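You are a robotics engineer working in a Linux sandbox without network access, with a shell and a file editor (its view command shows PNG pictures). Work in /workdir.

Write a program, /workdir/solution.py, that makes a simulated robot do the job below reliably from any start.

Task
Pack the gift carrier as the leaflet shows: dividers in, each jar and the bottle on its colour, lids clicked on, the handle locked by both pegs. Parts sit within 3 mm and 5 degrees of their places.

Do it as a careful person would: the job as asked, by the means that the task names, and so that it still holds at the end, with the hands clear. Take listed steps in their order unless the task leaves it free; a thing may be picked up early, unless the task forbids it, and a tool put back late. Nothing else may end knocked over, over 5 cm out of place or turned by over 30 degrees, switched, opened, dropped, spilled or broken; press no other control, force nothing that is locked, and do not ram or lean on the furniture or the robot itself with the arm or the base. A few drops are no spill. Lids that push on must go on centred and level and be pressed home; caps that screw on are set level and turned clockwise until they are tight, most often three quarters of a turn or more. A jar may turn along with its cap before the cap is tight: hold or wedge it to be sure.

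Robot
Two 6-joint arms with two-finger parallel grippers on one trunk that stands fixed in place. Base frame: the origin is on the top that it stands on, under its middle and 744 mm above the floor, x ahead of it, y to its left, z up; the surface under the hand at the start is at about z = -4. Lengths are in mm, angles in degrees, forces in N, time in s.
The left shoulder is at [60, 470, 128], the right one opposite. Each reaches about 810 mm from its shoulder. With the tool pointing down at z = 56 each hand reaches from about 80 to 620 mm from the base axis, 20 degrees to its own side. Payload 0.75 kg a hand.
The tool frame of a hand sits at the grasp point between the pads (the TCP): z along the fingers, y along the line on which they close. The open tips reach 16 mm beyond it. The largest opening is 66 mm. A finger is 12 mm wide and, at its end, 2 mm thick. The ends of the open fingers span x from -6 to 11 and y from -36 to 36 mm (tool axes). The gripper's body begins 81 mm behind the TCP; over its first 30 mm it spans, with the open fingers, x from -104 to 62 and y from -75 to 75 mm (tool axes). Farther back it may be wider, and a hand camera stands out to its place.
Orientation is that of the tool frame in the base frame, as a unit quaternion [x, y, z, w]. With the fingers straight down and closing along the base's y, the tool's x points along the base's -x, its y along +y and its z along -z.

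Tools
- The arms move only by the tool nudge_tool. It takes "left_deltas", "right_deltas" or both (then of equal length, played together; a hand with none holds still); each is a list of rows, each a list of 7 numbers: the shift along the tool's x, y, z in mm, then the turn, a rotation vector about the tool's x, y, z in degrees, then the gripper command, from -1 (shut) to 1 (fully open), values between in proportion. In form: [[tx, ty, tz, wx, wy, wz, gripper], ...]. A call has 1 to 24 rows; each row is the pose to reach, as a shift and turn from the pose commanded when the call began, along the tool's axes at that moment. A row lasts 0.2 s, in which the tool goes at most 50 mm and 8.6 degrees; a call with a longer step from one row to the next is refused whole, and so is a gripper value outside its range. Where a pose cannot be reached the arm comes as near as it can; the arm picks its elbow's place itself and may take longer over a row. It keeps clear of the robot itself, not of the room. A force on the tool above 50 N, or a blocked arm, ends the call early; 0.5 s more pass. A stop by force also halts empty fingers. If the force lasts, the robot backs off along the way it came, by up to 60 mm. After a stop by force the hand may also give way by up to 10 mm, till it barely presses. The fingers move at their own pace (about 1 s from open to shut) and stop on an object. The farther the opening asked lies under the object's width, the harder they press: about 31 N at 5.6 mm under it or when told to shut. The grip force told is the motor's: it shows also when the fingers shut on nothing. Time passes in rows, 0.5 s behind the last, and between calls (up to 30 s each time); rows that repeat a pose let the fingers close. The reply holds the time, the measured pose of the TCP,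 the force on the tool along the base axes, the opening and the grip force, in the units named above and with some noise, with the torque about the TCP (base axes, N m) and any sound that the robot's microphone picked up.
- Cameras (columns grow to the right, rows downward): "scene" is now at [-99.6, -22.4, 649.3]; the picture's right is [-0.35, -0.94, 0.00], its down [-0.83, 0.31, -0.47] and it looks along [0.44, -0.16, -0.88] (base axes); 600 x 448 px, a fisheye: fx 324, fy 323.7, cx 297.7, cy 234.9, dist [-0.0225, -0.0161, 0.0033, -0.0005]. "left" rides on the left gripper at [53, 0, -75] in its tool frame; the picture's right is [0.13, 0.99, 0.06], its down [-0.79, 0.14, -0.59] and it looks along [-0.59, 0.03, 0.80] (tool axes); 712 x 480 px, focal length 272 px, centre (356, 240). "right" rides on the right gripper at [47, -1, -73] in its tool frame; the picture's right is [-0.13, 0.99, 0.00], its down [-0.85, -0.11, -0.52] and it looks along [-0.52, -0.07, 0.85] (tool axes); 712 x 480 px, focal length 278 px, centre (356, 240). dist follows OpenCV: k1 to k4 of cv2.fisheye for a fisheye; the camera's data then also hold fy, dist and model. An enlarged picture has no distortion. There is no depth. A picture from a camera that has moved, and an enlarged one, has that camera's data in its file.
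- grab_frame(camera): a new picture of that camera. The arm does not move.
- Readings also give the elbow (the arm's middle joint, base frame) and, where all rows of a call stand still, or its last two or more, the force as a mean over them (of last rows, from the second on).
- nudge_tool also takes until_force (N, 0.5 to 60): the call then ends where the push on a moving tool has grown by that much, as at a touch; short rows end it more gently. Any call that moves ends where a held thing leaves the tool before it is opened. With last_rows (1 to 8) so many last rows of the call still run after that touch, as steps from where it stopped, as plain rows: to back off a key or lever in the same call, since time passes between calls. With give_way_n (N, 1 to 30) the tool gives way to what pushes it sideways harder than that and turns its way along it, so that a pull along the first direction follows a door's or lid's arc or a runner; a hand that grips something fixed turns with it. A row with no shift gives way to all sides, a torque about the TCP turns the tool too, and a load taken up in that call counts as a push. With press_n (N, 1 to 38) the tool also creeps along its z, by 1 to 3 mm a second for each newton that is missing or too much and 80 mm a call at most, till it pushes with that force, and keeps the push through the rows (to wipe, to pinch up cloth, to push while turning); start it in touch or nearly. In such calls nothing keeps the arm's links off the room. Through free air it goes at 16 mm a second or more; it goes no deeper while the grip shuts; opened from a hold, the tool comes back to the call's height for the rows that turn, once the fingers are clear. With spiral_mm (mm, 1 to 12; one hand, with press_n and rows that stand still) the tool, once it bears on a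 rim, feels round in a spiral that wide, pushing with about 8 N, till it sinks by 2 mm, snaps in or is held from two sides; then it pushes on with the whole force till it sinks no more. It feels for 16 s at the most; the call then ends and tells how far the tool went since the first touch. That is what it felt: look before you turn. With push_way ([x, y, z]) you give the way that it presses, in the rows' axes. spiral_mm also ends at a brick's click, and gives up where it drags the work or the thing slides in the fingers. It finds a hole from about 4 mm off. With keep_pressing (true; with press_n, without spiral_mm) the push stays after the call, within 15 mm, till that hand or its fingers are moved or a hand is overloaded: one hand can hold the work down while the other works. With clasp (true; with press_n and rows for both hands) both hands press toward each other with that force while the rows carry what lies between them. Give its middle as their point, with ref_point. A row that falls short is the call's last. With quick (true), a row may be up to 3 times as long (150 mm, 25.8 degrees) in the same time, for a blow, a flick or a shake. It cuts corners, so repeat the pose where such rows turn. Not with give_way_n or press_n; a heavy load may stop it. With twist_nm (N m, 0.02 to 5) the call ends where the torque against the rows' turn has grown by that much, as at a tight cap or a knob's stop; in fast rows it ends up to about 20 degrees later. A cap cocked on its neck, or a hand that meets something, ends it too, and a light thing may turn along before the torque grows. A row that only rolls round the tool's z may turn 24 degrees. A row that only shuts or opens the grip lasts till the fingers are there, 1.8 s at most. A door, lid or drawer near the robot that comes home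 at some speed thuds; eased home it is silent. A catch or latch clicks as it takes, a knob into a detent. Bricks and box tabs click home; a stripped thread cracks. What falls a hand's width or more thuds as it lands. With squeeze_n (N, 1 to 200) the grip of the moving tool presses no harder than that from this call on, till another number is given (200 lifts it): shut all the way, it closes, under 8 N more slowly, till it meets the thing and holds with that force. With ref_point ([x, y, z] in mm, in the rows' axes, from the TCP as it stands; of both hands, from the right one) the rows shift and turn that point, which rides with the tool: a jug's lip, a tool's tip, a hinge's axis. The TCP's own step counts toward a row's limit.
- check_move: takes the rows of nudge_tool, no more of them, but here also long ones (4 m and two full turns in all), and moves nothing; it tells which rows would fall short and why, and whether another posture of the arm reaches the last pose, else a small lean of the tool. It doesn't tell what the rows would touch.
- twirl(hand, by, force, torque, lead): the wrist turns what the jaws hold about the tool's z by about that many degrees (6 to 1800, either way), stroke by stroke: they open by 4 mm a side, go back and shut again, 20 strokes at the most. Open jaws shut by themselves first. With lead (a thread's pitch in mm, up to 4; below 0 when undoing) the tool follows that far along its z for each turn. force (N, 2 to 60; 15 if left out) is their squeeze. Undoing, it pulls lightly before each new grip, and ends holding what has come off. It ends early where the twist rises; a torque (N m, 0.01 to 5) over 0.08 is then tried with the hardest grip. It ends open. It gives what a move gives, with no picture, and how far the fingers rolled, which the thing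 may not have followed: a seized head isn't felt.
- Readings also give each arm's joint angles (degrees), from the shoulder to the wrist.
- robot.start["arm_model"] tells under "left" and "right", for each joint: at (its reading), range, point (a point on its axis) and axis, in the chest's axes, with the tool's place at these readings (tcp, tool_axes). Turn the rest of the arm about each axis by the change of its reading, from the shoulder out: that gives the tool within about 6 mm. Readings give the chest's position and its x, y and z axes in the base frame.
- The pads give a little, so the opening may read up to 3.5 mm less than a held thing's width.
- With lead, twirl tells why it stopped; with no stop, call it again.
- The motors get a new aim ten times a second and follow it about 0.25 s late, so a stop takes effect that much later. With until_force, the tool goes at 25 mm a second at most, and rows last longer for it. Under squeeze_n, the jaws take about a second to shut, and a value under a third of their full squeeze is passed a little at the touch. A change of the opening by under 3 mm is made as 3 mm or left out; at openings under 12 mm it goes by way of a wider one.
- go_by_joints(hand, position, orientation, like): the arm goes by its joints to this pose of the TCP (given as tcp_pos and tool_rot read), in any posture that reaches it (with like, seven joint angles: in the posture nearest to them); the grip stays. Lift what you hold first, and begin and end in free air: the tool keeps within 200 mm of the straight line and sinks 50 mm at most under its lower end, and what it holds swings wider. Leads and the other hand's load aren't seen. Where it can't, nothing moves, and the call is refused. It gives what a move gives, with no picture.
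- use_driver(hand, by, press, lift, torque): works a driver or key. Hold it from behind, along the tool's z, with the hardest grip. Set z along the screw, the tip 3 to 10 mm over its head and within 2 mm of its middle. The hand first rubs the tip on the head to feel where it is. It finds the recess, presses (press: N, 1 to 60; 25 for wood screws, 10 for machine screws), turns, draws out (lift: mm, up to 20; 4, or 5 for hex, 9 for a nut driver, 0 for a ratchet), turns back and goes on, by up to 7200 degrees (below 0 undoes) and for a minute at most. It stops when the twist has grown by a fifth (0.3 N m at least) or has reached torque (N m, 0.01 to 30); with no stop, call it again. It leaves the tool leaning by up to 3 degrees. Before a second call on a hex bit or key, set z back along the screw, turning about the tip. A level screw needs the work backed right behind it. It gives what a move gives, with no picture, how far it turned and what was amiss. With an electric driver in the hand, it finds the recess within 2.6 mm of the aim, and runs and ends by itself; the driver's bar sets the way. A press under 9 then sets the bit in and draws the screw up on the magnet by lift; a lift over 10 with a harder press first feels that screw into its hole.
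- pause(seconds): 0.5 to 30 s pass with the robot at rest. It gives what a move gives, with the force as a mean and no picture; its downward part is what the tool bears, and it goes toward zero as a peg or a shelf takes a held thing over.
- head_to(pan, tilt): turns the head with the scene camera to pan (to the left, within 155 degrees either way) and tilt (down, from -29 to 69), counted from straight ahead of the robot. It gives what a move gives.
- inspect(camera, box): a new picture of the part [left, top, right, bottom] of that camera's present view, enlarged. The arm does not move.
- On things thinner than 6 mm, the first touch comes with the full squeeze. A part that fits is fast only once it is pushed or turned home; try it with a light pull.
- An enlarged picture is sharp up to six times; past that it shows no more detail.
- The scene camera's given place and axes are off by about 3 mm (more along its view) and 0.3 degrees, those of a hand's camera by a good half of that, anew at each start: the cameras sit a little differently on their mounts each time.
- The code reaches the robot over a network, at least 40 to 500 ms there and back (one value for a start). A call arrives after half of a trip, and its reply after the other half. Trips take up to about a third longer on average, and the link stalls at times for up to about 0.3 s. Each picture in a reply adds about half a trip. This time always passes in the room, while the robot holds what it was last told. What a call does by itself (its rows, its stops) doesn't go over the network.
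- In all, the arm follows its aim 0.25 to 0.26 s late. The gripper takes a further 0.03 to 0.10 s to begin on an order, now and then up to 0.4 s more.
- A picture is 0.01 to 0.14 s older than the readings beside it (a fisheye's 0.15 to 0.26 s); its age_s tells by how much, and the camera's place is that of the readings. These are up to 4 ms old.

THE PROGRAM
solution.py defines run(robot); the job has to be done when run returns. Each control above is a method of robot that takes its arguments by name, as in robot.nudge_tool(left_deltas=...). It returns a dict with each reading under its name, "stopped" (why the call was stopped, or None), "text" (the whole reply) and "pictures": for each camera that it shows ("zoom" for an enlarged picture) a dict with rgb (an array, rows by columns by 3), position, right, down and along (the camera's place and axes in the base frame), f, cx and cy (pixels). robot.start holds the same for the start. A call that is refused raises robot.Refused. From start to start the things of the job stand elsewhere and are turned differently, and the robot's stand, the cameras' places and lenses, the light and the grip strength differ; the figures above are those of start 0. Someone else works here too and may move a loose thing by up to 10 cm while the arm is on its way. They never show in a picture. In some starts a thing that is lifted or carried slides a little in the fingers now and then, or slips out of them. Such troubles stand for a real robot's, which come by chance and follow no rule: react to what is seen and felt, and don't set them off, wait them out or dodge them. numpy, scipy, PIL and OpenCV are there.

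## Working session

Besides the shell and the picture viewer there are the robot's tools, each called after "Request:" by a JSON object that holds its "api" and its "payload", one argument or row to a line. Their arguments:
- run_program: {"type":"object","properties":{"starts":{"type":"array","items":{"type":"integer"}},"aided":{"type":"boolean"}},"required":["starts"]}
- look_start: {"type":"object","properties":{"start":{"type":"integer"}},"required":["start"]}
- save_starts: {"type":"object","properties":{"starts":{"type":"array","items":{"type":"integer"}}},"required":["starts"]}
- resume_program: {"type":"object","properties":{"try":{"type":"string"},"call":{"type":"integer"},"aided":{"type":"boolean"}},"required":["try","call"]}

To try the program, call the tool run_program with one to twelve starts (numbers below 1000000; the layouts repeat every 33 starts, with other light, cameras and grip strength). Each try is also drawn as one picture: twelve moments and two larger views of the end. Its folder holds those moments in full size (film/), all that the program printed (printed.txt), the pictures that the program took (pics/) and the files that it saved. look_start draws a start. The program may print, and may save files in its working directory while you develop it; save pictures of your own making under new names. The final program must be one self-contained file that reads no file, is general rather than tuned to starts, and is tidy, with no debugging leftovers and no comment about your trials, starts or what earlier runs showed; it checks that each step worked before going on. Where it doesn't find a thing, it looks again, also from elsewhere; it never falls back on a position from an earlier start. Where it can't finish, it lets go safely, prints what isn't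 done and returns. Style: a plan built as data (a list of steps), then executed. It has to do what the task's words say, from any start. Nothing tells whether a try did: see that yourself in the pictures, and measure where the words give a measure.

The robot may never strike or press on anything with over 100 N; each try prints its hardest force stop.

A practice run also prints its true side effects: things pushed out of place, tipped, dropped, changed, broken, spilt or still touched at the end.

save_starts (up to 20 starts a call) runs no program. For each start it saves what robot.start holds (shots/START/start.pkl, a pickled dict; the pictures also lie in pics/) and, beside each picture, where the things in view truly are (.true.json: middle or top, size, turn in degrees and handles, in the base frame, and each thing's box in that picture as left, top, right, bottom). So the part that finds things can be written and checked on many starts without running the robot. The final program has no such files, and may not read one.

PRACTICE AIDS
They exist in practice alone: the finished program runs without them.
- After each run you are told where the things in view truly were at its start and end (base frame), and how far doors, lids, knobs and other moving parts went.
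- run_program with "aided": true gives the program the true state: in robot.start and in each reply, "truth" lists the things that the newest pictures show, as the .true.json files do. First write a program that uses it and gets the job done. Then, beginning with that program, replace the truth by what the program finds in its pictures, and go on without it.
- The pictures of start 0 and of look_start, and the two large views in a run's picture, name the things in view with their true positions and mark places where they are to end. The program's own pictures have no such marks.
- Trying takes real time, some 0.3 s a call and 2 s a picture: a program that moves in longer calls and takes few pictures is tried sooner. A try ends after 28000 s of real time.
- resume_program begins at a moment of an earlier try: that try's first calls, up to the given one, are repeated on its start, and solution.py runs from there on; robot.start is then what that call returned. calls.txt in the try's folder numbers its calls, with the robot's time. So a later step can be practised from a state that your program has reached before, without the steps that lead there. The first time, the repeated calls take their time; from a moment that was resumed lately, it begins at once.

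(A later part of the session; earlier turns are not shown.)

Request:
{"api": "resume_program", "payload": {
  "try": "012_start4",
  "call": 474,
  "aided": true
}}

```text
start 4: the program ran to its end; ended at 867 s after 24 calls; force stops 0; side effects: gift peg is still touched; gift peg is still touched; picture: runs/013_start4/film.png
truly, at the start (base frame, mm): gift carrier middle [291.0, 27.0, 18.0], turned -92.0 degrees; long divider middle [236.0, 257.0, 17.0], turned 108.0 degrees; short divider middle [198.0, 245.0, 17.0], turned 108.0 degrees; short divider middle [160.0, 232.0, 17.0], turned 108.0 degrees; star anise jar middle [387.0, -262.0, 27.0], turned 162.0 degrees; cinnamon jar middle [363.0, -155.0, 27.0], turned -86.0 degrees; clove jar middle [444.0, -361.0, 27.0], turned -59.0 degrees; cardamom jar middle [449.0, -186.0, 27.0], turned 42.0 degrees; coriander jar middle [271.0, -283.0, 27.0], turned -94.0 degrees; fish sauce bottle middle [212.0, -359.0, 43.0], turned -12.0 degrees; carrying handle middle [396.0, 200.0, 59.0], turned -83.0 degrees; locking peg middle [443.0, -76.0, 4.0], turned 61.0 degrees; locking peg middle [192.0, -188.0, 4.0], turned 102.0 degrees; jar lid middle [112.0, -66.0, 3.0], turned -55.0 degrees; jar lid middle [472.0, 386.0, 3.0], turned -91.0 degrees; jar lid middle [83.0, -296.0, 3.0], turned 173.0 degrees
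truly, at the end (base frame, mm): gift carrier middle [288.0, 26.0, 18.0], turned -92.0 degrees; long divider middle [288.0, 25.0, 23.0], turned 88.0 degrees; short divider middle [287.0, -4.0, 23.0], turned -2.0 degrees; short divider middle [290.0, 55.0, 23.0], turned 178.0 degrees; star anise jar middle [262.0, 82.0, 37.0], turned -154.0 degrees; cinnamon jar middle [259.0, 27.0, 37.0], turned -57.0 degrees; clove jar middle [257.0, -33.0, 37.0], turned -30.0 degrees; cardamom jar middle [320.0, 84.0, 37.0], turned 42.0 degrees; coriander jar middle [319.0, -39.0, 37.0], turned -89.0 degrees; fish sauce bottle middle [317.0, 26.0, 53.0], turned -88.0 degrees; carrying handle middle [288.0, 26.0, 67.0], turned -92.0 degrees; locking peg middle [292.0, 143.0, 23.0], turned 88.0 degrees; locking peg middle [285.0, -92.0, 23.0], turned -92.0 degrees; jar lid middle [257.0, -33.0, 65.0], turned -71.0 degrees; jar lid middle [259.0, 27.0, 65.0], turned -122.0 degrees; jar lid middle [319.0, -39.0, 65.0], turned 79.0 degrees
calls 24 cpu 1
```

```bash
cd /workdir && ls && wc -l src/*.py && ls runs && cat build.py && cat hooks.py
```

```text
build.py
dev.py
devcal.py
ed.py
exp
hooks.py
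kin.py
lg.py
mont.py
off.py
pics
plot.py
refine.py
rp.py
runs
shots
solution.py
src
start0
stats.py
t1.py
t10.py
t11.py
t12.py
t13.py
t14.py
t15.py
t16.py
t17.py
t18.py
t19.py
t2.py
t20.py
t21.py
t22.py
t23.py
t24.py
t25.py
t26.py
t27.py
t28.py
t29.py
t3.py
t4.py
t5.py
t6.py
t7.py
t8.py
t9.py
tmp
tr.py
util.py
  101 src/a_geom.py
  295 src/b_shapes.py
  213 src/c_fit.py
   77 src/c_sweep.py
  103 src/d_kin.py
  134 src/e_arm.py
  220 src/f_scene.py
  169 src/g_ways.py
  184 src/h_hands.py
   97 src/i_job.py
 1593 total
002_start0
003_start0
005_start0
005_start33
005_start7
006_start1
006_start10
006_start11
006_start12
006_start13
006_start2
006_start3
006_start4
006_start5
006_start6
006_start8
006_start9
007_start4
008_start7
009_start7
010_start7
011_start1
011_start4
012_start1
012_start3
012_start4
012_start9
013_start4
import glob,sys,pickle,zlib,base64
def records(f):
    with open(f,'rb') as o:
        while True:
            try: yield pickle.load(o)
            except EOFError: return
if __name__=='__main__':
    t=''.join(open(f).read() for f in sorted(glob.glob('/workdir/src/*.py'))).rstrip()+'\n'
    if sys.argv[1]!='final': t+=open('/workdir/hooks.py').read()
    if sys.argv[1]=='resume':
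        s=[d for n,name,d in records(f'/workdir/runs/{sys.argv[2]}/snaps.pkl') if n==int(sys.argv[3])][0]
        t+='_RESUME = %r\n'%base64.b64encode(zlib.compress(s))
    for f in sys.argv[2:]:
        if f.endswith('.py'): t+=open(f).read()
    open('/workdir/solution.py','w').write(t);compile(t,'solution.py','exec');print(t.count('\n'),'lines')


# ================= DEV HOOKS (not part of the final program)
import pickle as _pk, io as _io, time as _tm, traceback as _tb, os as _os, base64 as _b64, zlib as _zl
np.set_printoptions(precision=2, suppress=True, linewidth=250, floatmode='fixed', sign=' ')
class _S: n = 0; t = 0.0; depth = 0; replies = []; scene = None; out = 'log.txt'; fits = 0; save = True; state = None; heard = ''
def _log(*a):
    with open(_S.out, 'a') as f: print('%4d %5.0f' % (_S.n, _S.t), ' ' * _S.depth, *a, file=f)
class _Rob:
    def __init__(s, r): s._r = r; s.start = r.start; s.Refused = r.Refused
    def __getattr__(s, name):
        def call(**k):
            r = getattr(s._r, name)(**k); _S.n += 1; _S.t = r.get('t', _S.t)
            slim = {a: b for a, b in r.items() if a != 'pictures'}
            slim['pictures'] = {c: {a: b for a, b in p.items() if a != 'rgb'} for c, p in r.get('pictures', {}).items()}
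            for p in r.get('pictures', {}).values(): p['n'] = _S.n
            if _S.save:
                with open('replies.pkl', 'ab') as f: _pk.dump((_S.n, name, k, slim), f)
            if 'head pan, tilt' in r['text']:
                extra = [l for l in r['text'].split('\n') if l.strip() and not l.startswith(('t:', 'left_', 'right_', 'chest', 'head pan')) and 'joints allow' not in l]
                if extra: _log('TEXT', ' | '.join(extra)[:300])
            return r
        return call
def _dump(obj):
    class P(_pk.Pickler):
        def persistent_id(s, o):
            if isinstance(o, type) and globals().get(o.__name__) is o: return ('cls', o.__name__)
            if isinstance(o, _Rob): return ('robot',)
            if isinstance(o, np.ndarray) and o.dtype == np.uint8: return ('zeros', o.shape)
            if isinstance(o, Shape):
                for k, b in SHAPES.items():
                    if b.tangents is o.tangents: return ('shape', k, float(o.bounds()[1, 2] / b.bounds()[1, 2]))
    f = _io.BytesIO(); P(f, 4).dump(obj); return f.getvalue()
def _load(data, robot):
    class U(_pk.Unpickler):
        def persistent_load(s, p):
            return {'cls': lambda: globals()[p[1]], 'robot': lambda: robot, 'zeros': lambda: np.zeros(p[1], np.uint8), 'shape': lambda: SHAPES[p[1]].scaled(p[2])}[p[0]]()
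    return U(_io.BytesIO(data)).load()
def _brief(x):
    if isinstance(x, Thing): return '%s@%s' % (x.kind, x.W[:3, 3].round().astype(int).tolist())
    if isinstance(x, Arm): return x.side
    if isinstance(x, Step): return x.name
    if isinstance(x, Carry): return '%s %s cost %.1f tilt %.0f %s q%s' % (x.arm.side, _brief(x.thing), x.cost, 180 - lean(x.taken), 'seat' if x.place is None else x.place[:2, 3].round().tolist(), x.arm.joints(x.thing.W @ x.taken).round().astype(int).tolist())
    return ''
def _wrap(name, after=None):
    if name not in globals(): return
    f = globals()[name]
    def g(*a, **k):
        _log('>' + name, *[b for b in map(_brief, a) if b])
        if _S.save and not any(isinstance(x, list) and x and isinstance(x[0], View) for x in a):
            with open('snaps.pkl', 'ab') as o: _pk.dump((_S.n, name, _dump((a, k, _S.state))), o)
        _S.depth += 1
        try: r = f(*a, **k)
        except Setback as e:
            if not hasattr(e, 'told'): _log('SETBACK', e); e.told = 1
            raise
        finally: _S.depth -= 1
        if after: after(r, *a)
        return r
    globals()[name] = g
def _frame_name(fr):
    if isinstance(fr, Thing): return fr.kind
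    for a in _S.scene.arms:
        for n in ('tool', 'pads', 'camera'):
            if getattr(a, n) is fr: return n
    return 'head' if fr is _S.scene.head else 'frame'
_fit = fit
def fit(views, things, priors, others=(), coarse=True):
    before = {f: f.T.copy() for f in priors}
    r = _fit(views, things, priors, others, coarse)
    if not _S.fits:
        _log('fit', [v.n for v in views], ' '.join('%s %.2f/%d' % (t.kind, *s) for t, s in r[1].items()), '|', ' '.join('%s%s' % (_frame_name(f), between(T, f.T).round(1).tolist()) for f, T in before.items()).replace(', ', ' '))
    return r
def _patch(cls, name, before=None, after=None):
    f = getattr(cls, name)
    def g(*a, **k):
        if before: before(*a, **k)
        try: return f(*a, **k)
        finally:
            if after: after(*a, **k)
    setattr(cls, name, g)
_patch(View, '__init__', lambda s, p, fr: setattr(s, 'n', p.get('n', 0)))
_patch(Scene, '__init__', lambda s, *a: setattr(_S, 'scene', s))
def _quiet(d): return lambda *a, **k: setattr(_S, 'fits', _S.fits + d)
for _n in ('update', 'add_best'): _patch(Scene, _n, _quiet(1), _quiet(-1))
_patch(Scene, 'update', None, lambda s, *a, **k: _log('scene', ' '.join(_brief(t).replace(' ', '') + ('h%.0f' % t.hue if t.kind == 'jar' else '') + ('L%.0f' % lean(t.W) if lean(t.W) > 8 else '') for t in s.things[1:] if t.parent is None)))
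_patch(Scene, 'calibrate', None, lambda s, looks, v: _log('calib', len(looks), 'k %.4f' % s.scale, s.carrier.T[:3, 3], *[(a.offsets, between(a.told_mount, a.camera.T), a.footing[:3, 3]) for a in s.arms],
    'res', np.std([between(s.carrier.T @ c, a.footing @ forward(a.side, q + a.offsets) @ a.camera.T) for a, q, c, _ in looks], axis=0)))
_patch(Arm, 'move', None, lambda s, poses, push=(0, 0, 0), free=True: _log('mv', len(poses), poses[-1][:3, 3].round(1), 'miss', s.tool.T[:3, 3] - poses[-1][:3, 3], rotvec(s.tool.T @ inv(poses[-1])), 'gap', s.gap, *(['push', np.array(push)] if norm(push) else [])))
_patch(Arm, 'fingers', None, lambda s, o: _log('fingers %.1f' % o, s.gap))
def _rel(r, scene, arm, seat, *a): _log('  rel', between(seat.W, arm.held.W), 'pads', between(shift(*PAD), arm.pads.T), 'fix', between(arm.model(), arm.tool.T))
_wrap('watch', _rel)
_wrap('measure', lambda r, scene, arm, thing, seat: _log('  MEASURED', thing.kind, between(nearest_like(thing, seat.W), thing.W)))
_wrap('make_plan', lambda r, *a: _log('hues', [round(s.hue) for s in r if s.hue is not None]))
for _n in ('perform', 'take', 'locate', 'insert', 'set_down', 'let_go', 'recover', 'search_table', 'press_home', 'centre', 'inspect_all', 'free_hand', 'hand_over'): _wrap(_n)
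_execute = execute
def execute(*a):
    _S.state = a; _S.scene = a[0]
    return _execute(*a)
_run = run
def run(robot):
    robot = _Rob(robot); t0 = _tm.process_time()
    with open('replies.pkl', 'ab') as f: _pk.dump((0, 'start', {}, dict(robot.start, pictures={c: {a: b for a, b in p.items() if a != 'rgb'} for c, p in robot.start.get('pictures', {}).items()})), f)
    try:
        if _RESUME:
            execute(*_load(_zl.decompress(_b64.b64decode(_RESUME)), robot)[2])
        else: _run(robot)
    except Exception:
        _log(_tb.format_exc()); print(_tb.format_exc()[-400:])
    print('calls', _S.n, 'cpu %.0f' % (_tm.process_time() - t0))
_RESUME = None
```

```bash
cd /workdir && cat src/a_geom.py src/b_shapes.py
```

```text
import itertools
from collections import namedtuple

import cv2
import numpy as np
from scipy import ndimage
from scipy.linalg import block_diag
from scipy.optimize import least_squares, linear_sum_assignment
from scipy.spatial.transform import Rotation

cv2.setNumThreads(1)

# ---------------------------------------------------------------- geometry (mm, degrees)

RAD = np.pi / 180
EX, EY, EZ = np.eye(3)
norm = np.linalg.norm
inv = np.linalg.inv


def rot(vector):
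    """Rotation matrix of a rotation vector."""
    return cv2.Rodrigues(np.asarray(vector, float) * RAD)[0]


def rotvec(R):
    return Rotation.from_matrix(R[:3, :3]).as_rotvec() / RAD


def rx(a):
    return rot([a, 0, 0])


def ry(a):
    return rot([0, a, 0])


def rz(a):
    return rot([0, 0, a])


def pose(R=None, p=(0, 0, 0)):
    T = np.eye(4)
    if R is not None:
        T[:3, :3] = R
    T[:3, 3] = p
    return T


def shift(x=0.0, y=0.0, z=0.0):
    return pose(p=(x, y, z))


def apply(T, points):
    return np.asarray(points, float) @ T[:3, :3].T + T[:3, 3]


def twist(x):
    """The pose of a shift x[:3] and a turn x[3:]."""
    return pose(rot(x[3:]), x[:3])


def between(A, B):
    """Shift and turn that lead from pose A to pose B, along A's axes."""
    D = inv(A) @ B
    return np.concatenate([D[:3, 3], rotvec(D)])


def heading(T):
    return np.arctan2(T[1, 0], T[0, 0]) / RAD


def lean(T):
    return np.arccos(np.clip(T[2, 2], -1, 1)) / RAD


def wrap(a, period=360.0):
    return (a + period / 2) % period - period / 2


def unit(v):
    return v / (norm(v, axis=-1, keepdims=True) + 1e-12)


def rigid(T):
    """The nearest true pose."""
    u, _, v = np.linalg.svd(T[:3, :3])
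    return pose(u @ v, T[:3, 3])


def straight(A, B, step, turn=5.0):
    """Poses from A (left out) to B, at most step and turn apart."""
    way = between(A, B)
    n = int(max(norm(way[:3]) / step, norm(way[3:]) / turn)) + 1
    return [A @ twist(way * (i + 1) / n) for i in range(n)]


def spread(*sigmas):
    return np.diag(np.square(sigmas).astype(float) + 1e-8)


# ---------------------------------------------------------------- shapes of the parts

SQUARE = ((-1, -1), (1, -1), (1, 1), (-1, 1))


class Shape:
    """Edges to look for, and boxes and drums that hide what is behind them.

    A loop that runs anticlockwise has polarity +1 if it is brighter inside."""

    def __init__(self, step=4.0):
        self.step = step
        self.points, self.tangents = np.zeros((0, 3)), np.zeros((0, 3))
        self.polarity = np.zeros(0)
        self.boxes = np.zeros((0, 2, 3))
        self.drums = np.zeros((0, 3))
        self.flanks = np.zeros((0, 3))
        self.glass = np.zeros((0, 3))
        self.paint = np.zeros((0, 3))

    def add(self, points, tangents, polarity):
        self.points = np.vstack([self.points, points])
        self.tangents = np.vstack([self.tangents, np.broadcast_to(tangents, points.shape)])
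        self.polarity = np.append(self.polarity, np.full(len(points), polarity))

    def line(self, a, b, polarity=0, step=None):
        a, b = np.array(a, float), np.array(b, float)
        n = max(2, round(norm(b - a) / (step or self.step)))
        t = (np.arange(n) + 1) / (n + 1)
        self.add(a + t[:, None] * (b - a), unit(b - a), polarity)

    def loop(self, corners, polarity=0, step=None):
        for a, b in zip(corners, [*corners[1:], corners[0]]):
            self.line(a, b, polarity, step)

    def rectangle(self, x0, x1, y0, y1, z, polarity=0, step=None):
        self.loop([(x0, y0, z), (x1, y0, z), (x1, y1, z), (x0, y1, z)], polarity, step)

    def circle(self, radius, z, polarity=0, centre=(0, 0), n=32):
        a = (np.arange(n) + 0.5) * 2 * np.pi / n
        out = np.stack([np.cos(a), np.sin(a), 0 * a], 1)
        self.add(radius * out + [*centre, z], np.cross(EZ, out), polarity)

    def prism(self, outline, half):
        """The edges of an outline in x and z that is drawn out along y."""
        for y in (-half, half):
            self.loop([(x, y, z) for x, z in outline])
        for x, z in outline:
            self.line((x, -half, z), (x, half, z), step=2)

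    def hole(self, x, z, half, polarity=0):
        self.loop([(x, half * a, z + half * b) for a, b in SQUARE], polarity, 2.5)

    def box(self, x0, x1, y0, y1, z0, z1):
        corners = np.sort([[x0, y0, z0], [x1, y1, z1]], axis=0)
        self.boxes = np.concatenate([self.boxes, corners[None]])

    def drum(self, radius, z0, z1, flanks=True):
        self.drums = np.vstack([self.drums, [radius, z0, z1]])
        if flanks:
            self.flanks = np.vstack([self.flanks, [radius, z0, z1]])

    def scaled(self, k):
        other = Shape()
        other.tangents, other.polarity = self.tangents, self.polarity
        for name in ("points", "boxes", "drums", "flanks", "glass", "paint"):
            setattr(other, name, getattr(self, name) * k)
        return other

    def edges(self, eye):
        """Points, tangents and polarities, with the drums' outlines as seen from eye."""
        points, tangents, polarity = [self.points], [self.tangents], [self.polarity]
        far, bearing = np.hypot(eye[0], eye[1]), np.arctan2(eye[1], eye[0])
        for radius, z0, z1 in self.flanks:
            if far > 1.15 * radius:
                z = np.linspace(z0, z1, max(4, int((z1 - z0) / 4)) + 2)[1:-1]
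                for side in (-1, 1):
                    a = bearing + side * np.arccos(radius / far)
                    points.append(np.stack([0 * z + radius * np.cos(a), 0 * z + radius * np.sin(a), z], 1))
                    tangents.append(np.tile(EZ, (len(z), 1)))
                    polarity.append(0 * z)
        return np.vstack(points), np.vstack(tangents), np.concatenate(polarity)

    def hides(self, eye, points, grow):
        """Which of the points lie behind this shape, made larger by grow."""
        d = points - eye + 1e-9
        hidden = np.zeros(len(points), bool)
        if len(self.boxes):
            a = (self.boxes[:, 0] - grow - eye)[:, :, None] / d.T
            b = (self.boxes[:, 1] + grow - eye)[:, :, None] / d.T
            enter, leave = np.minimum(a, b).max(1), np.maximum(a, b).min(1)
            hidden |= ((enter < leave) & (enter < 1) & (leave > 0)).any(0)
        for radius, z0, z1 in self.drums:
            a, b = (z0 - grow - eye[2]) / d[:, 2], (z1 + grow - eye[2]) / d[:, 2]
            dd = (d[:, :2] ** 2).sum(1)
            mid = -(d[:, :2] @ eye[:2]) / dd
            half = np.sqrt(np.maximum(mid ** 2 - (eye[:2] @ eye[:2] - (radius + grow) ** 2) / dd, 0))
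            enter = np.maximum(np.minimum(a, b), mid - half)
            leave = np.minimum(np.maximum(a, b), mid + half)
            hidden |= (enter < leave) & (enter < 1) & (leave > 0)
        return hidden

    def distance(self, points):
        """How far the points are from this shape; below zero inside it."""
        nearest = np.full(len(points), np.inf)
        across = np.hypot(points[:, 0], points[:, 1])
        gaps = [np.maximum(low - points, points - high).T for low, high in self.boxes]
        gaps += [np.array([across - r, np.maximum(z0 - points[:, 2], points[:, 2] - z1)])
                 for r, z0, z1 in (*self.drums, *self.glass)]
        for gap in gaps:
            nearest = np.minimum(nearest, norm(np.maximum(gap, 0), axis=0) + np.minimum(gap.max(0), 0))
        return nearest

    def blocks(self):
        """The corners of the convex pieces."""
        return [patch(*box.T) for box in self.boxes] + [band(r, zs) for r, *zs in (*self.drums, *self.glass)]

    def bounds(self):
        ends = np.vstack([*self.boxes, *([(-r, -r, z0), (r, r, z1)] for r, z0, z1 in (*self.drums, *self.glass))])
        return np.array([ends.min(0), ends.max(0)])

    def corners(self):
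        return np.array(list(itertools.product(*self.bounds().T)))


RIM, FLOOR, SOCKET_END, PEG_HOLE = 44.0, 10.0, 119.0, 28.6
CELLS = [(x, y) for y in (-30, 30) for x in (-60, 0, 60)]


def patch(xs, ys, zs):
    return np.array(list(itertools.product(xs, ys, zs)), float)


def band(radius, zs):
    return np.array([rz(a) @ (radius, 0, z) for a in range(0, 360, 10) for z in zs])


def mirrored(half):
    return half + [(-x, z) for x, z in half[::-1]]


def carrier_shape():
    s, groove = Shape(5), 4.75
    half = [(96, -65), (96, -20), (SOCKET_END, -20), (SOCKET_END, 20), (96, 20), (96, 65)]
    outer = half + [(-x, -y) for x, y in half]
    s.loop([(x, y, RIM) for x, y in outer], 1)
    s.rectangle(-96, 96, -65, 65, 0, step=10)
    for x, y in outer:
        if (abs(x), abs(y)) != (96, 20):
            s.line((x, y, 3), (x, y, RIM), step=8)
    half = [(86, -56), (86, -groove), (91, -groove), (91, groove), (86, groove), (86, 56)]
    for x in (30, -30):
        half += [(x + groove, 56), (x + groove, 61), (x - groove, 61), (x - groove, 56)]
    s.loop([(x, y, RIM) for x, y in half] + [(-x, -y, RIM) for x, y in half], -1)
    s.box(-96, 96, -65, 65, 0, FLOOR)
    for cell in CELLS:
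        s.circle(18.8, FLOOR + 0.35, centre=cell, n=20)
    for k in (-1, 1):
        s.rectangle(*sorted((105 * k, 112.6 * k)), -12.8, 12.8, RIM, -1, 3)
        s.hole(SOCKET_END * k, PEG_HOLE, 4, -k)
        s.box(96 * k, SOCKET_END * k, -20, 20, 0, RIM)
        s.box(91 * k, 96 * k, -65, 65, 0, RIM)
        s.box(-96, 96, 61 * k, 65 * k, 0, RIM)
        for x0, x1 in ((-96, -30 - groove), (groove - 30, 30 - groove), (30 + groove, 96)):
            s.box(x0, x1, 56 * k, 65 * k, 0, RIM)
        for m in (-1, 1):
            s.box(86 * k, 96 * k, groove * m, 65 * m, 0, RIM)
    s.paint = patch((-60, 0, 60), (-60, 60), [RIM])
    return s


def long_divider_shape():
    s = Shape(6)
    s.prism(mirrored([(90.45, 0), (90.45, 33.9), (34.8, 33.9), (34.8, 16.6), (25.2, 16.6), (25.2, 33.9)]), 3.9)
    s.box(-90.45, 90.45, -3.9, 3.9, 0, 16.6)
    for x0, x1 in ((-90.45, -34.8), (-25.2, 25.2), (34.8, 90.45)):
        s.box(x0, x1, -3.9, 3.9, 0, 33.9)
    s.paint = patch((-80, -60, -45, -15, 0, 15, 45, 60, 80), (-3.9, 3.9), [30])
    return s


def short_divider_shape():
    s = Shape(5)
    s.prism(mirrored([(4.8, 17.3), (4.8, 0), (60.45, 0), (60.45, 33.9)]), 3.9)
    s.box(-60.45, 60.45, -3.9, 3.9, 17.3, 33.9)
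    for k in (-1, 1):
        s.box(4.8 * k, 60.45 * k, -3.9, 3.9, 0, 33.9)
    s.paint = patch(range(-50, 60, 10), (-3.9, 3.9), [30])
    return s


def rack_shape():
    s = Shape(6)
    for y0, y1 in ((-57.2, -45), (-35, -5), (5, 35), (45, 57.2)):
        s.rectangle(-30, 30, y0, y1, 17.5)
        s.box(-30, 30, y0, y1, 0, 17.5)
    s.rectangle(-30, 30, -57.2, 57.2, 0, step=12)
    s.paint = patch((-20, 0, 20), (-51, -20, 20, 51), [17.5])
    return s


def jar_shape():
    s = Shape()
    for radius, z, n in ((22, 1.1, 16), (22.4, 17.2, 48), (22.4, 43.9, 48), (20.6, 46.9, 20), (18.6, 61.5, 20)):
        s.circle(radius, z, n=n)
    s.drum(22.4, 17.2, 43.9)
    for radius, z0, z1 in ((22, 0.5, 18), (20.6, 41, 46.9), (16, 44, 56)):
        s.drum(radius, z0, z1, flanks=False)
    s.glass = np.array([(22, 0, 48), (18.5, 0, 62)])
    s.paint = band(22.5, (20, 25, 36, 39, 42))
    return s


def bottle_shape():
    s = Shape()
    for radius, z, n in ((22, 1.1, 16), (22.4, 17.2, 48), (22.4, 43.6, 48), (21.6, 57.4, 24),
                         (11.85, 77.1, 28), (11.85, 93.3, 28)):
        s.circle(radius, z, n=n)
    s.drum(22.4, 17.2, 43.6)
    s.drum(11.85, 77.1, 93.3)
    for radius, z0, z1 in ((22, 0.5, 18), (21.6, 40, 57.4), (16, 56, 68), (8, 67, 79)):
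        s.drum(radius, z0, z1, flanks=False)
    s.paint = band(22.5, (20, 25, 36, 39, 42))
    return s


def lid_shape():
    s = Shape()
    for radius, z, n in ((21.2, 15.5, 48), (22.3, 13.3, 24), (22.3, 0.1, 32)):
        s.circle(radius, z, n=n)
    s.drum(22.3, 0.1, 13.3)
    s.drum(21.2, 0.1, 15.5, flanks=False)
    s.paint = np.vstack([band(8, (0, 15.5)), band(17, (0, 15.5))])
    return s


def handle_shape():
    s = Shape(8)
    s.prism(mirrored([(111.5, 112.6), (111.5, 125.4)]), 11.4)
    s.box(-111.5, 111.5, -11.4, 11.4, 112.6, 125.4)
    for k in (-1, 1):
        s.prism([(106 * k, 112), (106 * k, 0), (111.9 * k, 0), (111.9 * k, 112)], 11.9)
        s.box(106 * k, 111.9 * k, -11.9, 11.9, 0, 113.5)
        for x in (106, 111.9):
            s.hole(x * k, 20.5, 4.2)
    s.paint = patch(range(-100, 110, 20), (-11.4, 11.4), [120])
    return s


def peg_shape():
    s = Shape(2.5)
    s.prism([(-19.5, 0.4), (-2.5, 0.4), (-2.5, 15.6), (-19.5, 15.6)], 7.6)
    for a, b in SQUARE:
        s.line((-2.5, 3.55 * a, 8 + 3.55 * b), (15.6, 3.55 * a, 8 + 3.55 * b))
        s.line((15.6, 3.55 * a, 8 + 3.55 * b), (18.9, 1.9 * a, 8 + 1.9 * b))
    s.hole(18.9, 8, 1.9)
    s.box(-19.5, -2.5, -7.6, 7.6, 0.4, 15.6)
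    s.box(-3, 15.6, -3.55, 3.55, 4.45, 11.55)
    s.box(15, 18.9, -1.9, 1.9, 6.1, 9.9)
    s.paint = patch((-15, -11, -7), (-4, 0, 4), (0.4, 15.6))
    return s


def leaflet_shape():
    """A tent card; only the foot of its face is looked for."""
    s, slope = Shape(6), np.tan(30 * RAD)
    s.line((120 * slope, 210, 120), (0, 210, 0), 1, 4)
    s.line((0, 210, 0), (0, -210, 0), 1)
    s.line((0, -210, 0), (120 * slope, -210, 120), 1, 4)
    for z in range(0, 260, 20):
        s.box(z * slope + 1, 300 - z * slope, -210, 210, z, z + 20)
    s.paint = patch([4], range(-200, 210, 20), [21])
    return s


def stand_shape():
    """The parts of the robot that stay where they are: the arms' feet and the camera's mast."""
    s = Shape()
    for k in (-1, 1):
        for x, y in ((90, 40), (66, 66), (40, 90)):
            s.box(60 - x, 60 + x, 470 * k - y, 470 * k + y, -10, 20)
        s.box(10, 110, 420 * k, 520 * k, -10, 430)
        s.box(-135, 125, 415 * k, 525 * k, -10, 90)
        s.box(20, 100, 402 * k, 538 * k, -10, 90)
    s.drum(56, -10, 25, flanks=False)
    for z in range(0, 500, 50):
        s.box(-60 - 0.4 * z, 38 - 0.3 * z, -36, 36, z, z + 50)
    return s


SHAPES = {"carrier": carrier_shape(), "long divider": long_divider_shape(), "short divider": short_divider_shape(),
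          "rack": rack_shape(), "jar": jar_shape(), "bottle": bottle_shape(), "lid": lid_shape(),
          "handle": handle_shape(), "peg": peg_shape(), "leaflet": leaflet_shape(), "stand": stand_shape()}
```

```bash
cd /workdir && cat src/c_fit.py src/c_sweep.py
```

```text
# ---------------------------------------------------------------- fitting shapes to pictures

class Frame:
    """A pose relative to a parent frame, or to the world."""

    def __init__(self, T, parent=None):
        self.T, self.parent = T, parent

    @property
    def W(self):
        return self.T if self.parent is None else self.parent.W @ self.T

    def chain(self):
        return [self] + (self.parent.chain() if self.parent else [])

    def attach(self, parent):
        W = self.W
        self.T, self.parent = (inv(parent.W) @ W if parent else W), parent


class Thing(Frame):
    def __init__(self, kind, shape, T):
        super().__init__(T)
        self.kind, self.shape, self.hue = kind, shape, 0.0


def camera_pose(picture):
    return rigid(pose(np.transpose([picture["right"], picture["down"], picture["along"]]), picture["position"]))


class View:
    """A picture without distortion, the frame of its camera, and a mask of what the robot hides."""

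    def __init__(self, picture, frame):
        self.rgb = np.ascontiguousarray(picture["rgb"])
        self.soft = cv2.GaussianBlur(self.rgb.astype(np.float32), (0, 0), 0.7)
        self.f, self.centre = picture["f"], np.array([picture["cx"], picture["cy"]]) - 0.5
        self.size = np.array(self.rgb.shape[1::-1])
        self.frame = frame
        self.mask = np.zeros(self.rgb.shape[:2], np.uint8)

    def project(self, points):
        c = apply(inv(self.frame.W), points)
        return self.centre + self.f * c[..., :2] / np.maximum(c[..., 2:], 1e-3)

    def cover(self, blocks, margin):
        """Mask what these convex blocks hide, and a margin of pixels round it."""
        for block in blocks:
            ahead = block[apply(inv(self.frame.W), block)[:, 2] > 3]
            if len(ahead) > 2:
                hull = cv2.convexHull(np.clip(self.project(ahead), -2e4, 2e4).astype(np.int32))
                cv2.fillConvexPoly(self.mask, hull, 1)
        self.mask = cv2.dilate(self.mask, cv2.getStructuringElement(cv2.MORPH_ELLIPSE, (2 * margin + 1,) * 2))

    def shows(self, uv, border=3):
        inside = ((uv > border) & (uv < self.size - 1 - border)).all(-1)
        u, v = np.moveaxis(np.clip(uv + 0.5, 0, self.size - 1).astype(int), -1, 0)
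        return inside & (self.mask[v, u] == 0)

    def sample(self, uv):
        uv = np.asarray(uv, np.float32)
        grid = uv.reshape(len(uv), -1, 2)
        values = cv2.remap(self.soft, grid, None, cv2.INTER_LINEAR, borderMode=cv2.BORDER_REPLICATE)
        return values.reshape(*uv.shape[:-1], 3)


def visible_edges(view, thing, others):
    """World points, tangents and polarities of the edges of a thing that a view shows."""
    eye, W = view.frame.W[:3, 3], thing.W
    local_eye = apply(inv(W), eye)
    points, tangents, polarity = thing.shape.edges(local_eye)
    world, tangents = apply(W, points), tangents @ W[:3, :3].T
    across = norm(np.cross(tangents, unit(world - eye)), axis=1) > 0.25
    keep = np.flatnonzero(view.shows(view.project(world)) & across)
    keep = keep[~thing.shape.hides(local_eye, points[keep], -0.25)]
    for other in others:
        if other is not thing and len(keep):
            back = inv(other.W)
            grow = -0.25 if thing.chain()[-1] is other.chain()[-1] else 1.0
            keep = keep[~other.shape.hides(apply(back, eye), apply(back, world[keep]), grow)]
    return world[keep], tangents[keep], polarity[keep]


def colour_at(views, thing, points, others=()):
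    """The usual colour, as logarithms, at those points of a thing that are in sight."""
    world, colours = apply(thing.W, points), []
    for view in views:
        uv = view.project(world)
        seen = view.shows(uv)
        for other in {thing, *others}:
            back = inv(other.W)
            seen &= ~other.shape.hides(apply(back, view.frame.W[:3, 3]), apply(back, world), -0.25)
        colours.extend(view.sample(uv)[seen])
    return np.log(np.median(colours, axis=0) + 12) if len(colours) > 2 else None


class Probes:
    """Short search lines across the edges that things should have in a view."""

    def __init__(self, view, things, others, frames):
        found = [visible_edges(view, thing, others) for thing in things]
        self.view = view
        self.owner = np.concatenate([np.full(len(f[0]), i) for i, f in enumerate(found)])
        points, tangents, self.polarity = (np.concatenate(part) for part in zip(*found))
        self.uv = view.project(points)
        self.along = unit(view.project(points + 0.1 * tangents) - self.uv)
        self.normal = np.stack([self.along[:, 1], -self.along[:, 0]], 1)
        camera = view.frame.W
        c = apply(inv(camera), points)
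        slope = np.column_stack([self.normal, -(self.normal * c[:, :2]).sum(1) / c[:, 2]])
        slope = (slope * (view.f / c[:, 2:])) @ camera[:3, :3].T
        self.per_mm = norm(slope, axis=1)
        self.J = np.zeros((len(points), 6 * len(frames)))
        for k, frame in enumerate(frames):
            sign = np.array([frame in thing.chain() for thing in things], float) - (frame in view.frame.chain())
            W = frame.W
            turn = np.cross(points - W[:3, 3], slope) * RAD
            self.J[:, 6 * k:6 * k + 6] = sign[self.owner, None] * np.hstack([slope @ W[:3, :3], turn @ W[:3, :3]])

    def scan(self, reach):
        """Strength (0 to 1) and exact offset of the edges on each line, within reach pixels."""
        steps = np.arange(-reach - 2, reach + 3)
        if not len(self.uv):
            return np.zeros((2, 0, 2 * reach + 1))
        line = self.uv[:, None] + steps[:, None] * self.normal[:, None]
        colour = sum(self.view.sample(line + t * self.along[:, None]) for t in (-1.5, 0, 1.5)) / 3
        change = colour[:, 2:] - colour[:, :-2]
        level = (colour[:, 2:] + colour[:, :-2]) / 2 + 20
        size = norm(change, axis=2)
        relative = change / level
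        light = relative.mean(2)
        contrast = np.sqrt(light ** 2 + 4 * relative.var(2))[:, 1:-1]
        before, here, after = size[:, :-2], size[:, 1:-1], size[:, 2:]
        peak = (here > before) & (here >= after) & self.view.shows(line[:, 2:-2], 2)
        offset = steps[2:-2] + np.clip(0.5 * (after - before) / (2 * here - before - after + 1e-6), -0.5, 0.5)
        strength = peak * contrast ** 2 / (contrast ** 2 + 0.12 ** 2)
        strength *= np.where(light[:, 1:-1] * self.polarity[:, None] < 0, 0.3, 1.0)
        return strength, offset


def search(J, strength, prior, rng):
    """The change of pose, out of the prior's range, that brings most probes onto edges."""
    reach = strength.shape[1] // 2
    rows = np.arange(len(J))[:, None]
    root = np.linalg.cholesky(prior)
    A = J @ root
    gain, axes = np.linalg.eigh(A.T @ A / len(A))
    gain = np.sqrt(np.maximum(gain, 1e-9))
    blur = max(1.0, gain.max() / 3)
    pool, width = np.zeros((len(prior), 1)), 1.3 * np.ones_like(gain)
    while True:
        kernel = -0.5 * (np.arange(-int(3 * blur), int(3 * blur) + 1) / blur) ** 2
        soft = np.exp(ndimage.grey_dilation(np.log(strength + 1e-4), structure=kernel[None]))
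        soft[:, [0, -1]] = 0
        parents = pool[:, rng.integers(pool.shape[1], size=700)]
        pool = np.hstack([pool, parents + axes @ (width[:, None] * rng.normal(size=parents.shape))])
        at = np.clip(A @ pool + reach + 0.5, 0, 2 * reach).astype(int)
        score = soft[rows, at].mean(0) - 0.003 * (pool ** 2).sum(0)
        pool = pool[:, np.argsort(-score)[:20]]
        if blur <= 0.9:
            return root @ pool[:, 0]
        width = np.minimum(0.9 * blur / gain, 0.8)
        blur = max(0.9, 0.6 * blur)


def fit(views, things, priors, others=(), coarse=True):
    """Move the frames in priors (frame: covariance along its own axes) till the things' edges
    lie on the edges in the views. Gives the new covariances, and for each thing the share of
    its probes that found an edge and their number."""
    frames, rng = list(priors), np.random.default_rng(0)
    start = [frame.T.copy() for frame in frames]
    prior = block_diag(*priors.values())
    pull = inv(prior)
    others = list(dict.fromkeys([*things, *others]))

    def move(x):
        for k, frame in enumerate(frames):
            frame.T = frame.T @ twist(x[6 * k:6 * k + 6])

    for stage in ["search"] * coarse + [(2.0, 1.4, 1.0), (1.0, 0.8, 0.7, 0.7)]:
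        probes = [Probes(view, things, others, frames) for view in views]
        J = np.vstack([p.J for p in probes])
        if len(J) < 6:
            return dict(priors), {thing: (0.0, 0) for thing in things}
        if stage == "search":
            reach = int(np.clip(3 * np.sqrt(np.percentile(((J @ prior) * J).sum(1), 90)) + 3, 6, 70))
            strength = np.vstack([p.scan(reach)[0] for p in probes])
            some = rng.permutation(len(J))[:400]
            move(search(J[some], strength[some], prior, rng))
            continue
        strength, offset = (np.vstack(part) for part in zip(*(p.scan(7) for p in probes)))
        slack = np.hypot(1.0, 0.2 * np.concatenate([p.per_mm for p in probes]))
        gone = np.concatenate([between(T, frame.T) for T, frame in zip(start, frames)])
        x = np.zeros(len(prior))
        for sigma in stage:
            for _ in range(2):
                miss = (offset - (J @ x)[:, None]) / (sigma * slack[:, None])
                like = strength * np.exp(-0.5 * miss ** 2)
                total = like.sum(1) + 1e-9
                trust = total / (total + 0.12)
                weight = trust / slack ** 2
                H = J.T @ (J * weight[:, None]) + pull
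                x = np.linalg.solve(H, J.T @ (weight * (like * offset).sum(1) / total) - pull @ gone)
        move(x)
    owner = np.concatenate([p.owner for p in probes])
    counts = np.bincount(owner, minlength=len(things))
    telling = np.sqrt(((J @ inv(J.T @ J + pull)) * J).sum(1)) + 1e-6
    shares = np.bincount(owner, telling * trust, len(things)) / (np.bincount(owner, telling, len(things)) + 1e-12)
    after = inv(H)
    return ({frame: after[6 * k:6 * k + 6, 6 * k:6 * k + 6] for k, frame in enumerate(frames)},
            {thing: (shares[i], counts[i]) for i, thing in enumerate(things)})


# ---------------------------------------------------------------- sweeping the table for a shape

TABLE = np.array([[-140.0, -620.0], [720.0, 620.0]])
WAYS = 12


class Chart:
    """The edges in pictures taken from one place, by their direction, as they fall on the table."""

    def __init__(self, views, level):
        self.views, self.level, self.eye = views, level, views[0].frame.W[:3, 3]
        x, y = np.meshgrid(*(np.arange(*span) for span in TABLE.T), indexing="ij")
        ground = np.stack([x, y, np.full(x.shape, level)], -1)
        strength, angle = np.zeros((2, *x.shape), np.float32)
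        for view in views:
            uv = view.project(ground)
            seen = cv2.erode(view.shows(uv).astype(np.uint8), np.ones((5, 5))) > 0
            colour = cv2.GaussianBlur(np.log(view.sample(uv) + 20), (0, 0), 0.7)
            colour = 2 * colour - colour.mean(2, keepdims=True)
            gx, gy = (cv2.Sobel(colour, -1, *order) / 4 for order in ((0, 1), (1, 0)))
            power = (gx ** 2 + gy ** 2).mean(2)
            strength[seen] = (power / (power + 0.13 ** 2))[seen]
            angle[seen] = np.arctan2(2 * (gx * gy).sum(2), (gx ** 2 - gy ** 2).sum(2))[seen]
        near = cv2.getStructuringElement(cv2.MORPH_ELLIPSE, (5, 5))
        maps = np.array([cv2.dilate(strength * np.maximum(-np.cos(angle - 2 * np.pi * k / WAYS), 0) ** 3, near)
                         for k in range(WAYS)])
        self.maps = maps - 0.6 * np.roll(maps, WAYS // 2, axis=0)
        self.maps[:, [0, -1]] = self.maps[:, :, [0, -1]] = 0

    def cast(self, points):
        """Where points appear on the chart, and how much they are enlarged there."""
        larger = (self.eye[2] - self.level) / np.maximum(self.eye[2] - points[:, 2:], 20)
        return self.eye[:2] + (points[:, :2] - self.eye[:2]) * larger - TABLE[0], larger

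    def erase(self, thing):
        """Take the edges of a known thing off the chart."""
        mask = np.zeros(self.maps.shape[1:], np.uint8)
        for block in thing.shape.blocks():
            at = self.cast(apply(thing.W, block))[0][:, ::-1].round().astype(np.int32)
            cv2.fillConvexPoly(mask, cv2.convexHull(at), 1)
        self.maps[:, cv2.dilate(mask, np.ones((7, 7))) > 0] = 0.25

    def sweep(self, shape, rests, count, cell=160, step=3):
        """The likeliest poses of a shape that lies on the table in one of the given ways."""
        found, moves = [], np.arange(-cell / 2, cell / 2, step)
        _, rows, columns = self.maps.shape
        busy = self.maps.max(0) > 0.5
        middles = [TABLE[0] + (i, j) + cell / 2 for i in range(0, rows - cell, cell) for j in range(60, columns - cell, cell)
                   if busy[i:i + cell + 30, j - 20:j + cell + 20].sum() > 300]
        for middle, rest in itertools.product(middles, rests):
            T = shift(*middle, self.level) @ rest
            eye = apply(inv(T), self.eye)
            points, tangents, _ = shape.edges(eye)
            some = np.linspace(0, len(points) - 1, 110).astype(int)
            some = some[~shape.hides(eye, points[some], -0.25)]
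            at, larger = self.cast(apply(T, points[some]))
            way = self.cast(apply(T, points[some] + tangents[some]))[0] - at
            way = np.round(np.arctan2(way[:, 1], way[:, 0]) * WAYS / np.pi).astype(int) % WAYS
            i = np.clip(at[:, :1] + larger * moves + 0.5, 0, rows - 1).astype(int) + rows * way[:, None]
            j = np.clip(at[:, 1:] + larger * moves + 0.5, 0, columns - 1).astype(int)
            score = self.maps.take(columns * i[:, :, None] + j[:, None]).mean(0)
            for a, b in np.argwhere((score >= cv2.dilate(score, np.ones((7, 7)))) & (score > 0.38)):
                found.append((score[a, b], moves[[a, b]], T))
        best = []
        for score, move, T in sorted(found, key=lambda entry: -entry[0]):
            T = shift(*move) @ T
            if all(norm(T[:3, 3] - B[:3, 3]) > 8 or norm(T[:3, :3] - B[:3, :3]) > 0.5 for _, B in best):
                best.append((score, T))
                if len(best) == count:
                    break
        return best


def turned(period, step, rest=np.eye(4)):
    return [pose(rz(a)) @ rest for a in np.arange(0, period, step)]
```

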